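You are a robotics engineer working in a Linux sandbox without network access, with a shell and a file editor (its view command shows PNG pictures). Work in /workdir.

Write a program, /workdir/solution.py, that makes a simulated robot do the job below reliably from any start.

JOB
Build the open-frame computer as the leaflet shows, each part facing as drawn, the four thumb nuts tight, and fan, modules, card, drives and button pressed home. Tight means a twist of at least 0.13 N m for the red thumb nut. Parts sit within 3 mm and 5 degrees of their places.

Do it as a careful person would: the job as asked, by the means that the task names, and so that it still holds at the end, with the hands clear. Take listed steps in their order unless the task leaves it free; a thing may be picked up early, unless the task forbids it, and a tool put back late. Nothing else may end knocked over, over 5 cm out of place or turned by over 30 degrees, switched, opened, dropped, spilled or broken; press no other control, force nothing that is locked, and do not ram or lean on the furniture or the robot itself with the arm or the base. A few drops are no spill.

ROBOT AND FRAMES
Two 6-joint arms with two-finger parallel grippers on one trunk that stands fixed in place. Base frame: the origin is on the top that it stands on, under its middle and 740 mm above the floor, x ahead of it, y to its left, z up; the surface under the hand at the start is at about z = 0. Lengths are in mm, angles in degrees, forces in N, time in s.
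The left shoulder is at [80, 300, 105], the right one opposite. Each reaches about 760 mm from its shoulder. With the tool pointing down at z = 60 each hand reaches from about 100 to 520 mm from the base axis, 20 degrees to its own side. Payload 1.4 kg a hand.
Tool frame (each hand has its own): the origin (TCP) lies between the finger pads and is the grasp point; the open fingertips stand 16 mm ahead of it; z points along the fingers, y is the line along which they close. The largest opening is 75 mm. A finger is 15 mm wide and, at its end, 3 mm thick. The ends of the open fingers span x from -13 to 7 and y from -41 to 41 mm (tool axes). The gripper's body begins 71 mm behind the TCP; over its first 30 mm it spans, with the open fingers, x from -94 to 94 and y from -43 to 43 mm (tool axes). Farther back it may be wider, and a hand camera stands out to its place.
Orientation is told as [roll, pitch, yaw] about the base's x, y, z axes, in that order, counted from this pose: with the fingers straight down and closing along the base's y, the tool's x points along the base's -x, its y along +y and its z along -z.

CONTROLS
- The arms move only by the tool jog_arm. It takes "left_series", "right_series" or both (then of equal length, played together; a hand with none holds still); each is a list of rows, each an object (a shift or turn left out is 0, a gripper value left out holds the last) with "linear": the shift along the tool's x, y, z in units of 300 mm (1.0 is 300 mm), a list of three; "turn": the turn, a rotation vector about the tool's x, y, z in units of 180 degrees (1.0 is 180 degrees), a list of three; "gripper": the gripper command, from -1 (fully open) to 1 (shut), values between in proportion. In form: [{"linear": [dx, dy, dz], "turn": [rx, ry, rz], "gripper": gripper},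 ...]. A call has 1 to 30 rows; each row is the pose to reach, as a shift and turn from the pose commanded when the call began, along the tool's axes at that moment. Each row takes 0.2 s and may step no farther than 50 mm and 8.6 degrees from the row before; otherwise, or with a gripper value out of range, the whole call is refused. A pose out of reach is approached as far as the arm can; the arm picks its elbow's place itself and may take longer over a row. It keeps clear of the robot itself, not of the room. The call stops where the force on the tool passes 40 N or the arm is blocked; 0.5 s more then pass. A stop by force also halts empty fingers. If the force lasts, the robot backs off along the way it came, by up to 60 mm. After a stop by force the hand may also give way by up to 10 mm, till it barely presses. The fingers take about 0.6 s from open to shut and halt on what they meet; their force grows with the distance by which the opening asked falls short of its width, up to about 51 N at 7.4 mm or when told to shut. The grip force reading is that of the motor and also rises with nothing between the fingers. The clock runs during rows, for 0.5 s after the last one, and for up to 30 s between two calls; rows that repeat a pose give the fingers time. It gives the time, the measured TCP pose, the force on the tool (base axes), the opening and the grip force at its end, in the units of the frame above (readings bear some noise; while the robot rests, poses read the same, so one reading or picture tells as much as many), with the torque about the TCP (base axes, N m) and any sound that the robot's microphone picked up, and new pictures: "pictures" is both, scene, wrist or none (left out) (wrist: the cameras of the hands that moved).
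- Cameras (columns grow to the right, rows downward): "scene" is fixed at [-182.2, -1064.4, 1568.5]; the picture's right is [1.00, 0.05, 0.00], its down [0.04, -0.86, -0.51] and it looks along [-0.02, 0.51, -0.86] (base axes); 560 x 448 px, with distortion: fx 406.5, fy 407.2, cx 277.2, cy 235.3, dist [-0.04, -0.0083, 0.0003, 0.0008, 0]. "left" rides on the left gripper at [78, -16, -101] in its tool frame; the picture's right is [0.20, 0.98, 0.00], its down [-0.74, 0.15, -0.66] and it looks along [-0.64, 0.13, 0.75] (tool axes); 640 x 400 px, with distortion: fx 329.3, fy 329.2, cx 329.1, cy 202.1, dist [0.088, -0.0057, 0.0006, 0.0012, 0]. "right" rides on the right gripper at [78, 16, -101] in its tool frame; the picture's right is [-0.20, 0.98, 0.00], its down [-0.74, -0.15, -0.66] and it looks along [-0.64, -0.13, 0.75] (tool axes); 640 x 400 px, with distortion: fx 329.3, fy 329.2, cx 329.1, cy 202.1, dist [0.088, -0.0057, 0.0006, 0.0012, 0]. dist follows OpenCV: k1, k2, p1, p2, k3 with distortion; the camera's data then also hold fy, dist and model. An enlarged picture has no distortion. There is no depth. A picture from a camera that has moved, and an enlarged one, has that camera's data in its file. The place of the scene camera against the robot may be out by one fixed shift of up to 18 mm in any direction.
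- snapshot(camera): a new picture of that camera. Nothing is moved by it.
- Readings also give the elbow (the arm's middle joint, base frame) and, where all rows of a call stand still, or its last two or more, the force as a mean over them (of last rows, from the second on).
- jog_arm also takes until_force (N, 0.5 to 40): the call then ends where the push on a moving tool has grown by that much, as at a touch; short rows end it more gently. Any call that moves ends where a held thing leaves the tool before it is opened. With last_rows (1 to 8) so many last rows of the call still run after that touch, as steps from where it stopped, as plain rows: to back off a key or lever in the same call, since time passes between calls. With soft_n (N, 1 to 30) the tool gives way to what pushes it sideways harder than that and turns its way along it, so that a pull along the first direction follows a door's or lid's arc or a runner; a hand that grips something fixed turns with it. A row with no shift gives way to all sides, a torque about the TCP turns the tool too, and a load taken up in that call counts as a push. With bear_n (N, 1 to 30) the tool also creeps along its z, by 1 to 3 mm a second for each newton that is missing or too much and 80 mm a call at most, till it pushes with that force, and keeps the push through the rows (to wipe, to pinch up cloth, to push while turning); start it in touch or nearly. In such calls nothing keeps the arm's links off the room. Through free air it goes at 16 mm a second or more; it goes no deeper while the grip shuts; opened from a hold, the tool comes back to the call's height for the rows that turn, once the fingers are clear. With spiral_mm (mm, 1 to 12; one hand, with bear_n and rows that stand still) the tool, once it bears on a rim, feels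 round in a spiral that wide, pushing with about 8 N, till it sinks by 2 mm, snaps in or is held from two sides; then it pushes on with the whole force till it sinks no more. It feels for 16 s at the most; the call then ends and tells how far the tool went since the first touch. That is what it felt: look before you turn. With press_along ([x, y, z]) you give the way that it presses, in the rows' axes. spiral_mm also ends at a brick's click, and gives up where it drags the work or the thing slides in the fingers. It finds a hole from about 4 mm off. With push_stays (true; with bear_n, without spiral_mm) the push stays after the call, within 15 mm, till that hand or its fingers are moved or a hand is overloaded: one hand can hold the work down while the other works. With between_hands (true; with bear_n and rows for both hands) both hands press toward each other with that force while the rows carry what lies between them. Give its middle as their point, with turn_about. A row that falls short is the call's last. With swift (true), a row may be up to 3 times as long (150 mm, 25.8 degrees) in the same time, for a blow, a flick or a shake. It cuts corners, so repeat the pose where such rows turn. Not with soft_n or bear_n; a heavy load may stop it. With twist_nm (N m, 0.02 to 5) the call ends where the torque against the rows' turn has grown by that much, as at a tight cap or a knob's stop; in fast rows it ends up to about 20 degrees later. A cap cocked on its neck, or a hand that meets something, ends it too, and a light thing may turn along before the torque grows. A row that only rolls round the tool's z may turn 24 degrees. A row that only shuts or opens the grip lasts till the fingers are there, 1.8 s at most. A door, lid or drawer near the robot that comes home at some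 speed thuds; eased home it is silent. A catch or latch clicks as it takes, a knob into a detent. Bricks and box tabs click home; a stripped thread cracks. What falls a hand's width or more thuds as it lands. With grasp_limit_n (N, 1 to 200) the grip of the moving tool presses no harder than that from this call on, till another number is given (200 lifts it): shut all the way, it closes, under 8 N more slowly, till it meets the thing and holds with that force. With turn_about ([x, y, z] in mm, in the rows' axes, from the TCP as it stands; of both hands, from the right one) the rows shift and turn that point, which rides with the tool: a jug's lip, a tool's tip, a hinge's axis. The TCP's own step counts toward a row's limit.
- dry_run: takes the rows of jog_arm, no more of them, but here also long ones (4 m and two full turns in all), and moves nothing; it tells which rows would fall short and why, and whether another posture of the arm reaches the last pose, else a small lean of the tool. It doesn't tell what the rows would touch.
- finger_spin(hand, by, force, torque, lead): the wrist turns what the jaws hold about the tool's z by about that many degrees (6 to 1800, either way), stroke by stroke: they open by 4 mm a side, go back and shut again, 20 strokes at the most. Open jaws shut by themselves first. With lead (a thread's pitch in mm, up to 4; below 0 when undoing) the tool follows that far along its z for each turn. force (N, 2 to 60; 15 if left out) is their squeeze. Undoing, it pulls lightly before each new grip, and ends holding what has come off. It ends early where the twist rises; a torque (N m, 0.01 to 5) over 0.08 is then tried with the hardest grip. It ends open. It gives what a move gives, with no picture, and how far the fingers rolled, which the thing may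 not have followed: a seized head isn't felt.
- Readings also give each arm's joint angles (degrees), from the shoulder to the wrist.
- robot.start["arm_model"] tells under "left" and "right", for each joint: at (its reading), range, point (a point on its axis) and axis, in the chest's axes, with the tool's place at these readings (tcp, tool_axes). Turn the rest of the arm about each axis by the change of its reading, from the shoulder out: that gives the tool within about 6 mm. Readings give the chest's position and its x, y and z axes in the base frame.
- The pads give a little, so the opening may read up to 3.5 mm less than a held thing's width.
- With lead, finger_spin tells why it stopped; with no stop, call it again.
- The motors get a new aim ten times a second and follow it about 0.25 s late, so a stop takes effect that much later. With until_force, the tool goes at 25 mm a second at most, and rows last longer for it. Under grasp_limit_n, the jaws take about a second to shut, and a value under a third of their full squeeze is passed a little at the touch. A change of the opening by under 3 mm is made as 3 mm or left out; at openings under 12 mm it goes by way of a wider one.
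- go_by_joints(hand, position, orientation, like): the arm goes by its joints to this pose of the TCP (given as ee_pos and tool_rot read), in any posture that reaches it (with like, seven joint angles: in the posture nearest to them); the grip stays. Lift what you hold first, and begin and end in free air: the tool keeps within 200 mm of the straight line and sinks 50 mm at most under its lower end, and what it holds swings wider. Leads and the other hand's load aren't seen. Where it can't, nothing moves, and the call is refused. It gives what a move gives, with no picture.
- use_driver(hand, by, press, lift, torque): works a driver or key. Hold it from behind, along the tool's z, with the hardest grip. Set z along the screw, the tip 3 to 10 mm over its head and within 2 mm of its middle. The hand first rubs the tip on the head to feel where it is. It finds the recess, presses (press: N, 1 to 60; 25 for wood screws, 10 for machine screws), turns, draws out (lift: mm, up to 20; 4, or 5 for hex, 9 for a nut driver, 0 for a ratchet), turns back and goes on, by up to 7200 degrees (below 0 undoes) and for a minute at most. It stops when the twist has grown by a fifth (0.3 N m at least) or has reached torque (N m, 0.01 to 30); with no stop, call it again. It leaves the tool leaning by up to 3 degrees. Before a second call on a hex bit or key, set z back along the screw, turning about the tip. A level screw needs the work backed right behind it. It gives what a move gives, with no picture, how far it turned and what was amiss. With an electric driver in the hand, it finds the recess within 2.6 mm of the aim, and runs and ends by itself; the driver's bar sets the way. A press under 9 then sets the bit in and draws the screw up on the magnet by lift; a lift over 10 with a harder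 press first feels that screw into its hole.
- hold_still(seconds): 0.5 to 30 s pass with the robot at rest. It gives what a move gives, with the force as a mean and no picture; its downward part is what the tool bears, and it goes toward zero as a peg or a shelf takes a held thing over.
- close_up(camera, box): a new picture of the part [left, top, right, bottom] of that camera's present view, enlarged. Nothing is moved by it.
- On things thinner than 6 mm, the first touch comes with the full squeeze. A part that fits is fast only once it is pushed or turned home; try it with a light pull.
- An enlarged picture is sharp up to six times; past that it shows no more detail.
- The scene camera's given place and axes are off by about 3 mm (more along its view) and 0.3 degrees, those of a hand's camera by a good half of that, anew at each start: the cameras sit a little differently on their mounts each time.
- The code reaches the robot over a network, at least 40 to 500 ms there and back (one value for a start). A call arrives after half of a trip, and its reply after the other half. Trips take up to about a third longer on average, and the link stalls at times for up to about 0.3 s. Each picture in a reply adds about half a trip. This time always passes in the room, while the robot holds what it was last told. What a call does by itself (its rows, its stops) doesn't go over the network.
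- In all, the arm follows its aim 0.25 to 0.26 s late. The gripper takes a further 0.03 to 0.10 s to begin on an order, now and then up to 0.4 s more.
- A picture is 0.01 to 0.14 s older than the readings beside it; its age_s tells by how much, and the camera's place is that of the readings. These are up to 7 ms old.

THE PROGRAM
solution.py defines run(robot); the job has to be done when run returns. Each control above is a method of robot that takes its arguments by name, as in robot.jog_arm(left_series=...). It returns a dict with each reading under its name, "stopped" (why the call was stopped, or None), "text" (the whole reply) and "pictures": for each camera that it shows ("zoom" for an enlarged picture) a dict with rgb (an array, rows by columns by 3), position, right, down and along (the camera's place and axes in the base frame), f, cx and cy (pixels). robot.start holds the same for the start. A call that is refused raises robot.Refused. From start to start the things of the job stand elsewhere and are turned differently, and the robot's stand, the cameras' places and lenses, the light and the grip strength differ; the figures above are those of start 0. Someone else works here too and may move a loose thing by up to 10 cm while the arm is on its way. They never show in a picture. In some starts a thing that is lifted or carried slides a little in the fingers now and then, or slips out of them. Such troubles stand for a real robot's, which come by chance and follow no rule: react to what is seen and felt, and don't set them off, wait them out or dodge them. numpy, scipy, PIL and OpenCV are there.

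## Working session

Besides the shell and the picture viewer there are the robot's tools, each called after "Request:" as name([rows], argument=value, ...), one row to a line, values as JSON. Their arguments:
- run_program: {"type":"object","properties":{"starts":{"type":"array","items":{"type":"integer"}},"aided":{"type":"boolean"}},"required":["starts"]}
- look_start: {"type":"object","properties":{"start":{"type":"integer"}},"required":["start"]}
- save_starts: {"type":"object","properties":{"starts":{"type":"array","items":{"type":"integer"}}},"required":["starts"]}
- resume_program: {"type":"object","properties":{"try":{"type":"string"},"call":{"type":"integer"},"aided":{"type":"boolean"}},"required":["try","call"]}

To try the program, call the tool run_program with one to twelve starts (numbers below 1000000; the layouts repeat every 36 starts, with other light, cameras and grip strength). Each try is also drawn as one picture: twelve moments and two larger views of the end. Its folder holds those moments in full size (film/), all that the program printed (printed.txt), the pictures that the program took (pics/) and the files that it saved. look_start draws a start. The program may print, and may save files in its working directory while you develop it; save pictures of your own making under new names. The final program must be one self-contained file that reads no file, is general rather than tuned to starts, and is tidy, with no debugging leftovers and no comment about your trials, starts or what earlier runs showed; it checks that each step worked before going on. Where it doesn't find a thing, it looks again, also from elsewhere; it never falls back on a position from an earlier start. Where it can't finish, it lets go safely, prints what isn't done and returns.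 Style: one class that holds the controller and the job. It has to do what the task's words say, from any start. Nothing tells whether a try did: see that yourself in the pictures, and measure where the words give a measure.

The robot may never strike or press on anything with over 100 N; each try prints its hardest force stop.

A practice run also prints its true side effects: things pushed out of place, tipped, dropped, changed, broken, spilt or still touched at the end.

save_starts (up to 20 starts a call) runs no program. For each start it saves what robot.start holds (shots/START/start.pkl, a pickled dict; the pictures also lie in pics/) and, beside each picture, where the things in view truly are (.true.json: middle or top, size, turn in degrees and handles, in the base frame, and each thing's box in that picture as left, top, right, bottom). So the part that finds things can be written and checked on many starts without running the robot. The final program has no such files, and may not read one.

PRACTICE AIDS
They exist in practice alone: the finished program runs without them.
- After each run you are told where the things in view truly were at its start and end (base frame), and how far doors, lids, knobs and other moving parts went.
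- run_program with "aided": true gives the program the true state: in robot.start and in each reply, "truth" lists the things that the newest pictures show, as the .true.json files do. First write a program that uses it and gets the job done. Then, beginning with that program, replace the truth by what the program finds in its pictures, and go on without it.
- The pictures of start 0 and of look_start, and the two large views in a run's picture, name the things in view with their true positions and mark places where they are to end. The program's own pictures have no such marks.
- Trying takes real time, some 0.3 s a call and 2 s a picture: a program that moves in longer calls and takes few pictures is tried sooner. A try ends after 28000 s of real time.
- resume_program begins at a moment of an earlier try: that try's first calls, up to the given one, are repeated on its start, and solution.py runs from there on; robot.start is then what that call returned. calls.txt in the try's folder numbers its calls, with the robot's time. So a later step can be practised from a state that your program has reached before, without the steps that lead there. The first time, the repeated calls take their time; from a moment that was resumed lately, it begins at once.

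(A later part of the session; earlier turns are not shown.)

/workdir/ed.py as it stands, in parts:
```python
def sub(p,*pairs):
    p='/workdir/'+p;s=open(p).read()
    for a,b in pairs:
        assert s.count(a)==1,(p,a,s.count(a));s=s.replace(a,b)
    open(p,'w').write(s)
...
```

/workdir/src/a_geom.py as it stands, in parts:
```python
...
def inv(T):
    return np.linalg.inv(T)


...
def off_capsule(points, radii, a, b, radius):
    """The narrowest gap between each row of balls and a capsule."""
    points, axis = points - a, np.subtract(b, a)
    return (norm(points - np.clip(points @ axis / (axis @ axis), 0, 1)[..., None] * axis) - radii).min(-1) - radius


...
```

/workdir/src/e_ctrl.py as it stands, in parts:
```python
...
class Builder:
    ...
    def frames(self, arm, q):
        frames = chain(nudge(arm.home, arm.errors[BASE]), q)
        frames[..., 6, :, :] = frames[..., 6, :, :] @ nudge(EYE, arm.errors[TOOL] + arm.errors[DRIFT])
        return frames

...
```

```bash
cd /workdir && cat src/a_geom.py
```

```text
"""Builds the open-frame computer.

Every part has a small solid model. The hand cameras fit these models to their pictures, and a Kalman
filter turns the fits into the places of the parts and the errors of the arms' readings. Moves are planned
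in joint space against the same models. Lengths are in mm, joint angles in degrees.
"""
import functools
import itertools
from collections import Counter
from types import SimpleNamespace as Record

import cv2
import numpy as np
from scipy.linalg import block_diag
from scipy.ndimage import distance_transform_edt
from scipy.spatial.distance import cdist
from scipy.spatial.transform import Rotation

# ---------------------------------------------------------------- rigid motions

DEG = np.pi / 180
EYE = np.eye(4)


def pose(R=np.eye(3), p=(0, 0, 0)):
    T = np.eye(4)
    T[:3, :3], T[:3, 3] = R, p
    return T


def spin(vector):
    return cv2.Rodrigues(np.array(vector, float))[0]


def at(x=0., y=0., z=0., yaw=0., pitch=0., roll=0.):
    return pose(spin([0, 0, yaw * DEG]) @ spin([0, pitch * DEG, 0]) @ spin([roll * DEG, 0, 0]), (x, y, z))


def inv(T):
    return np.linalg.inv(T)


def apply(T, points):
    shift = T[..., :3, 3]
    return np.asarray(points, float) @ np.swapaxes(T[..., :3, :3], -1, -2) + (shift if T.ndim == 2 else shift[:, None])


def nudge(T, step):
    """T moved by a shift and a rotation vector along its own axes."""
    return T @ pose(spin(step[3:]), step[:3])


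def between(A, B):
    """The step with which nudge takes A to B."""
    D = inv(A) @ B
    return np.r_[D[:3, 3], Rotation.from_matrix(D[:3, :3]).as_rotvec()]


def adjoint(T):
    """Carries a small step given in the frame T over to the frame that T is given in."""
    A = np.kron(np.eye(2), T[:3, :3])
    A[:3, 3:] = np.cross(T[:3, 3], T[:3, :3].T).T
    return A


def spread(shift, turn):
    """A covariance of steps from deviations in mm and degrees."""
    return np.diag(np.r_[np.ones(3) * shift, np.ones(3) * turn * DEG] ** 2)


def level(T):
    """The upright pose on the table under T."""
    return at(T[0, 3], T[1, 3], 0, np.arctan2(T[1, 0], T[0, 0]) / DEG)


def norm(v):
    return np.linalg.norm(v, axis=-1)


# ---------------------------------------------------------------- the arm

DOWN = at(pitch=180)
LINKS = [((0, 0, 0), 2), ((20, 0, 0), 1), ((0, 0, 264), 1), ((245, 0, 60), 1), ((74, 0, 0), 2), ((0, 0, 0), 0)]
FLANGE = at(166.3, 0, -44, pitch=90)
LOW = np.array([-140, -80, -64, -88, -88, -118.])
HIGH = np.array([140, 118, 85, 88, 88, 118.])
FRICTION = np.array([[-.4, 0, 0, -.55, -.68, -.76], [.4, 0, 0, .55, .68, .76]])
FRICTION_BY_LOAD = np.array([[0, -1.3, -1.25, -2.4, -2, -2], [0, .93, .9, 1.8, 2, 2]])
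SCATTER = np.array([.1, .3, .45, .2, .1, .1])
STIFFNESS = np.array([80, 80, 80, 10, 10, 10]) * 1000 * DEG
FINGER = [(-71, -94, 7, 2, 28), (-52, -67.5, 5.1, 3.8, 25.1), (-10.4, -28.5, 5.35, .67, 7.6), (15, -6.3, 5.7, 0, 2.93),
          (16, -3, 4, 0, 2)]
OPEN = 75.


def chain(base, q):
    """The frames of the six links and of the tool, for any number of postures."""
    q = np.asarray(q, float) * DEG
    T, frames = base, []
    for joint, (offset, axis) in enumerate(LINKS):
        link = np.tile(pose(p=offset), q.shape[:-1] + (1, 1))
        a, b = (axis + 1) % 3, (axis + 2) % 3
        link[..., a, a] = link[..., b, b] = np.cos(q[..., joint])
        link[..., b, a] = np.sin(q[..., joint])
        link[..., a, b] = -link[..., b, a]
        T = T @ link
        frames.append(T)
    return np.stack(frames + [T @ FLANGE], -3)


def posture(base, tool):
    """The joint angles for tool poses; NaN where they are too far."""
    T = inv(base) @ tool @ inv(FLANGE)
    x, y, z = np.moveaxis(T[..., :3, 3], -1, 0)
    swing = np.arctan2(y, x)
    c, s = np.cos(swing)[..., None], np.sin(swing)[..., None]
    out, across = c * T[..., 0, :3] + s * T[..., 1, :3], c * T[..., 1, :3] - s * T[..., 0, :3]
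    pitch = np.arctan2(-T[..., 2, 0], out[..., 0])
    pitch = np.where(pitch < -2, pitch + 2 * np.pi, pitch)
    r, h = np.hypot(x, y) - 20 - 74 * np.cos(pitch), z + 74 * np.sin(pitch)
    d, upper, fore = np.hypot(r, h), 264, np.hypot(245, 60)
    with np.errstate(invalid='ignore'):
        shoulder = np.pi / 2 - np.arctan2(h, r) - np.arccos((upper ** 2 + d * d - fore ** 2) / (2 * upper * d))
        elbow = np.pi / 2 + np.arctan2(60, 245) - np.arccos((upper ** 2 + fore ** 2 - d * d) / (2 * upper * fore))
    return np.stack([swing, shoulder, elbow, pitch - shoulder - elbow, np.arcsin(np.clip(across[..., 0], -1, 1)),
                     np.arctan2(-across[..., 2], across[..., 1])], -1) / DEG


def jacobian(frames, T):
    """The step of the frame T, riding on the tool, for a degree of each joint."""
    axes = np.array([frames[j][:3, axis] for j, (_, axis) in enumerate(LINKS)]) * DEG
    return np.c_[np.cross(axes, T[:3, 3] - frames[:6, :3, 3]) @ T[:3, :3], axes @ T[:3, :3]].T


def hand_balls(width, side):
    """Balls (x, y, z, radius) that fill the fingers, the gripper and its camera."""
    balls = []
    for z in (14.5, 10, 4, -3, -11, -21, -34, -49, -64):
        back, front, thick = (np.interp(z, [f[0] for f in FINGER], [f[k] for f in FINGER]) for k in (1, 2, 4))
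        r = thick / 2
        for x in np.linspace(back + r, front - r, 4):
            balls += [(x, sign * (width / 2 + r), z, r * (1 if z > -15 else 1.15)) for sign in (-1, 1)]
    balls += [(x, y, -88, 23) for x in (-74, -44, -14) for y in (-36, 0, 36)]
    balls += [(-44, 0, -120, 40), (-44, 0, -160, 42), (30, -8 * side, -118, 14), (78, -16 * side, -103, 25)]
    return np.array(balls)


def guarded_balls(width, side):
    """Balls on the tool that the robot itself keeps off its body."""
    fingers = [(0, 0, 6, 11), (-29, 7, -22, 10), (-56, -6, -70, 38), (-87, 20, -61, 8), (0, 16, -52, 12)]
    pairs = [(x, y + width / 2, z, r) for x, y, z, r in fingers] + [(-81, 31, -76, 12), (-7, 32, -79, 14)]
    return np.array([(x, y * sign, z, r) for x, y, z, r in pairs for sign in (-1, 1)]
                    + [(-47, 0, -123, 33), (-44, 0, -192, 38), (83, -19 * side, -113, 18)])


def off_capsule(points, radii, a, b, radius):
    """The narrowest gap between each row of balls and a capsule."""
    points, axis = points - a, np.subtract(b, a)
    return (norm(points - np.clip(points @ axis / (axis @ axis), 0, 1)[..., None] * axis) - radii).min(-1) - radius


def own_gap(side, q, balls):
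    """The gap that is left, in each posture, before the robot holds balls on the tool off its upper arm, either
    arm's foot or its mast, or before the wrist passes over its own foot."""
    frames, radii = chain(EYE, q), np.r_[balls[:, 3], 41, 22]
    X = np.concatenate([apply(frames[:, 6], balls[:, :3]), apply(frames[:, 3], [(40, 0, 53), (98, 0, 83)])], 1)
    on_arm, X = (X - frames[:, 1, None, :3, 3]) @ frames[:, 1, :3, :3], X * [1, side, 1]
    return np.min([off_capsule(on_arm, radii, (-4, 0, -14), (-10, 0, 264), 41), off_capsule(on_arm, radii, (4, 0, 0), (4, 0, 44), 40),
                   off_capsule(X, radii, (-32, 0, -96), (0, 0, -8), 58), off_capsule(X, radii, (2, -77, -69), (2, 77, -69), 35),
                   off_capsule(X, radii, (-32, -600, -96), (0, -600, -8), 72), off_capsule(X, radii, (2, -677, -69), (2, -523, -69), 50),
                   off_capsule(X, radii, (-24, -295, -97), (-130, -297, 160), 22),
                   (inv(frames[:, 0]) @ frames[:, 4])[:, 0, 3] / 2 - 22], 0)


ARM_BALLS = ([(1, (0, 0, z), 46) for z in (0, 70, 135, 200, 264)] + [(2, (x, 0, 60), 42) for x in (60, 120, 180, 245)]
             + [(3, (37, 0, 0), 40), (3, (74, 0, 55), 42)])
```

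```bash
cd /workdir && python - <<'E'
from ed import *
sub('src/a_geom.py',("""    return np.min([off_capsule(on_arm, radii, (-4, 0, -14), (-10, 0, 264), 41), off_capsule(on_arm, radii, (4, 0, 0), (4, 0, 44), 40),
                   off_capsule(X, radii, (-32, 0, -96), (0, 0, -8), 58), off_capsule(X, radii, (2, -77, -69), (2, 77, -69), 35),
                   off_capsule(X, radii, (-32, -600, -96), (0, -600, -8), 72), off_capsule(X, radii, (2, -677, -69), (2, -523, -69), 50),
                   off_capsule(X, radii, (-24, -295, -97), (-130, -297, 160), 22),
                   (inv(frames[:, 0]) @ frames[:, 4])[:, 0, 3] / 2 - 22], 0)
""","""    gaps = [off_capsule(on_arm, radii, *capsule) for capsule in UPPER_ARM] + [off_capsule(X, radii, *c) for c in TRUNK]
    return np.min(gaps + [(inv(frames[:, 0]) @ frames[:, 4])[:, 0, 3] / 2 - 22], 0)
"""),("""OPEN = 75.
""","""OPEN = 75.
ARM_BALLS = ([(1, (0, 0, z), 46) for z in (0, 70, 135, 200, 264)] + [(2, (x, 0, 60), 42) for x in (60, 120, 180, 245)]
             + [(3, (37, 0, 0), 40), (3, (74, 0, 55), 42)])

# Capsules (two ends and a radius): the upper arm in its own frame; both feet and the mast, from the left shoulder.
UPPER_ARM = [((-4, 0, -14), (-10, 0, 264), 41), ((4, 0, 0), (4, 0, 44), 40)]
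TRUNK = [((-32, 0, -96), (0, 0, -8), 58), ((2, -77, -69), (2, 77, -69), 35), ((-32, -600, -96), (0, -600, -8), 88),
         ((2, -677, -69), (2, -523, -69), 35), ((-24, -295, -97), (-130, -297, 160), 22)]
"""),("""

ARM_BALLS = ([(1, (0, 0, z), 46) for z in (0, 70, 135, 200, 264)] + [(2, (x, 0, 60), 42) for x in (60, 120, 180, 245)]
             + [(3, (37, 0, 0), 40), (3, (74, 0, 55), 42)])

""" if False else "xx_never","xx_never")) if False else None
E
cat ed.py; cat src/g_plan.py
```

```text
def sub(p,*pairs):
    p='/workdir/'+p;s=open(p).read()
    for a,b in pairs:
        assert s.count(a)==1,(p,a,s.count(a));s=s.replace(a,b)
    open(p,'w').write(s)
def method(p,name,new):
    """replace the method/function `name` by new text"""
    import re
    p='/workdir/'+p;s=open(p).read();m=re.search(r'^( *)def '+name+r'\(',s,re.M);ind=m.group(1)
    e=re.search(r'^ {0,%d}\S'%len(ind),s[s.index('\n',m.start())+1:],re.M);end=len(s) if e is None else s.index('\n',m.start())+1+e.start()
    tail=s[m.start():end];gap=tail[len(tail.rstrip('\n')):]
    open(p,'w').write(s[:m.start()]+(new.strip('\n')+gap if new else '')+s[end:])
    # ------------------------------------------------------------ choosing grips and ways

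    def reach_cost(self, arm, tools, lift):
        """How hard it is to reach tool poses, back off from them and lift from them."""
        stops = np.stack([tools, tools @ at(z=-BACK), at(z=lift) @ tools])
        slack = self.slack(arm, self.solve(arm, stops)).min(0)
        return np.where(slack > 2.5, 3 * np.exp(-np.maximum(slack, 0) / 7), np.inf)

    def crowding(self, arm, tool, width, room, push=0.):
        """What it costs to work this close to other things, and to push here, for which the command lies far beyond."""
        q = self.solve(arm, np.array([tool, tool @ at(z=-BACK / 2), tool @ at(z=-BACK)]))
        least = self.clearance(arm, q, width, room, wary=True).min()
        hindrance = np.clip(-self.balls(arm, q[0] + push * self.thrust(arm, q[0], tool[:3, 3]), width)[2][0] / 4, 0, 8) if push else 0
        if least > 0:
            return 3 * np.exp(-least / 2) + hindrance
        return 3 - least + hindrance if least > -8 and self.clearance(arm, q, width, room).min() > 0 else np.inf

    def opening(self, thing, width, putting=False):
        return np.minimum(width + 2 * (3.5 if putting else PARTS[thing.kind].play), OPEN)

    def all_grips(self, thing):
        """The grips on a thing, the one with which it is held as it has come to be."""
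        tools = PARTS[thing.kind].grips.copy()
        if thing.holder is not None:
            tools[thing.holder.grip] = inv(thing.T)
        return tools

    def station(self, thing, T, putting):
        """The costs of taking a thing from T, or putting it there, for each arm (rows) and grip, and a function that
        tells for one of them what crowding adds, and which way round the thing is best put or how the hand best comes."""
        part, rooms = PARTS[thing.kind], [self.obstacles(arm, [(thing, T)], parked=True) for arm in self.arms]
        tools = T @ (part.turns @ self.all_grips(thing)[:, None] if putting else part.askew)
        unfit = part.rescue != (T[2, 2] < .7)
        costs = np.array([self.reach_cost(arm, tools, part.mouth + 18 if putting else part.rise + 5) for arm in self.arms])
        costs += (part.costs / 2 + 4 * putting * part.aside + 5 * (1 + tools[:, 0, 2, 2]))[:, None]
        costs += 10 * part.rescue[:, None] if putting else np.abs(SKEWS[:tools.shape[1]]) * .8 + 60 * unfit[:, None]

        @functools.cache
        def crowded(side, k):
            width, push = self.opening(thing, part.widths[k], putting), part.push * (putting and part.snaps and not part.aside[k])
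            (turn,), cost = cheapest(costs[side, k], lambda turn: self.crowding(self.arms[side], at(z=2) @ tools[k, turn],
                                                                                width, rooms[side], push))
            return np.inf if cost == np.inf else cost - costs[side, k].min(), part.turns[turn] if putting else part.askew[k, turn]

        return costs.min(2) + thing.shunned, crowded

    def outset(self, thing):
        """As station, for a thing where it is now."""
        if thing.holder is None:
            return self.station(thing, thing.T, False)
        costs = np.full((2, len(PARTS[thing.kind].grips)), np.inf)
        costs[int(thing.holder.side < 0), thing.holder.grip] = 0
        return costs, lambda side, k: (0, EYE)

    def carriage(self, taking, putting):
        """The best arm and grip for two stations, and its cost."""
        def extra(side, k):
            cost = taking[1](side, k)[0]
            return cost + putting[1](side, k)[0] if cost < np.inf else cost

        (side, k), cost = cheapest(taking[0] + putting[0], extra)
        return Record(cost=cost, holds=[(self.arms[side], k)], spot=None)

    def free_spots(self, thing, lie=EYE):
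        """Random places on the table with room for a thing that lies like this."""
        room, hull = self.obstacles(self.arms[0], [(thing, None)], parked=True), apply(at(z=31) @ lie, thing.shape.hull)
        spots = [at(x, y, 0, yaw) for x, y, yaw in self.rng.uniform([120, -450, 0], [450, 450, 360], (500, 3))]
        return np.array([T for T in spots if gap(room, T[None, :3, 3] + [0, 0, 90], np.array([60.])) > 0
                         and gap(room, apply(T, hull), np.zeros(len(hull))) >= 29.9][:200]).reshape(-1, 4, 4)

    def relay(self, thing, taking, putting):
        """The best way to a spot on the table from which the thing can be taken on with another grip or arm.
        What has fallen over is set down at a slant from which it rights itself."""
        part, spots = PARTS[thing.kind], self.free_spots(thing)
        slanted = spots @ (at(z=2, pitch=18) if part.rescue[taking[0].min(0).argmin()] else EYE)
        tools = slanted[:, None] @ self.all_grips(thing)
        there = np.stack([self.reach_cost(arm, tools, 25) + 5 * (1 + tools[..., 2, 2]) for arm in self.arms], 1)
        alike = cdist((part.turns[:, None] @ part.grips).reshape(-1, 16), part.grips.reshape(-1, 16)).argmin(1)
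        first = taking[0][:, alike.reshape(len(part.turns), -1)].min(1)
        ways = {}

        def extra(s):
            ways[s] = self.carriage(taking, self.station(thing, slanted[s], True))
            return ways[s].cost + self.carriage(self.station(thing, spots[s], False), putting).cost - costs[s]

        costs = (there + first).min((1, 2)) + (there + putting[0]).min((1, 2))
        (s,), cost = cheapest(costs, extra, 8)
        return Record(cost=cost + 4, holds=ways[s].holds if cost < np.inf else [], spot=slanted[s])

    def meeting(self, thing, left, right):
        """The best pose in the air at which both arms can hold a thing with these grips, and its cost."""
        part, grips, count = PARTS[thing.kind], self.all_grips(thing)[[left, right]], 5000
        poses = np.tile(EYE, (count, 1, 1))
        poses[:, :3, :3] = Rotation.random(count, self.rng).as_matrix()
        poses[:, :3, 3] = self.rng.uniform([220, -90, 190], [440, 90, 340], (count, 3)) - poses[:, :3, :3] @ thing.shape.middle
        costs = sum(self.reach_cost(arm, poses @ grip, 0) for arm, grip in zip(self.arms, grips))
        widths = self.opening(thing, part.widths[[left, right]])

        def extra(k):
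            q = [self.solve(arm, poses[k] @ grip) for arm, grip in zip(self.arms, grips)]
            rooms = [self.obstacles(arm, [(thing, poses[k])], other=(q[1 - side], widths[1 - side]))
                     for side, arm in enumerate(self.arms)]
            return sum(map(self.crowding, self.arms, poses[k] @ grips, widths, rooms))

        (k,), cost = cheapest(costs, extra, 6)
        return poses[k], cost

    def passage(self, thing, taking, putting):
        """The best chain of hands and grips that pass a thing on in the air."""
        part, gaps = PARTS[thing.kind], hand_gaps(thing.kind)
        own = part.costs / 4 + 10 * part.rescue
        passing = np.where(gaps > 2, 4 + 5 * np.exp(-np.maximum(gaps, 0) / 12) + own + own[:, None], np.inf)
        first, last, known = taking[0].copy(), putting[0].copy(), set()
        for _ in range(300):
            layers = [first]
            for _ in range(3):
                layers.append(np.array([(passing + layers[-1][1]).min(1), (passing.T + layers[-1][0]).min(1)]))
            totals = np.array(layers[1:]) + last
            count, side, k = np.unravel_index(totals.argmin(), totals.shape)
            if totals.min() == np.inf:
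                break
            holds = [(side, k)]
            for layer in layers[count::-1]:
                side, k = 1 - side, ((passing.T if side else passing)[k] + layer[1 - side]).argmin()
                holds.insert(0, (side, k))
            pairs = [(a[1], b[1]) if a[0] == 0 else (b[1], a[1]) for a, b in zip(holds, holds[1:])]
            checks = [(first, holds[0], lambda *hold: taking[1](*hold)), (last, holds[-1], lambda *hold: putting[1](*hold))]
            checks += [(passing, pair, lambda *pair: self.meeting(thing, *pair)[::-1]) for pair in pairs]
            checks = [(costs, index, check) for costs, index, check in checks if (id(costs), index) not in known]
            if not checks:
                return Record(cost=totals.min(), holds=[(self.arms[side], k) for side, k in holds], spot=None)
            costs, index, check = checks[0]
            known.add((id(costs), index))
            extra = check(*index)[0]
            costs[index] += max(extra - 1.5, 0) if costs is passing else extra
        return Record(cost=np.inf)

    def best_way(self, things, goal):
        """Which of these things to take to the goal, and how."""
        stations = [(thing, self.outset(thing), self.station(thing, goal, True)) for thing in things]
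        ways = [(self.carriage(taking, putting), thing) for thing, taking, putting in stations]
        if min(way.cost for way, _ in ways) > (9 if PARTS[things[0].kind].stands else 14):
            detour = self.relay if PARTS[things[0].kind].stands else self.passage
            ways += [(detour(*station), station[0]) for station in stations]
        return min(ways, key=lambda way: way[0].cost)
```

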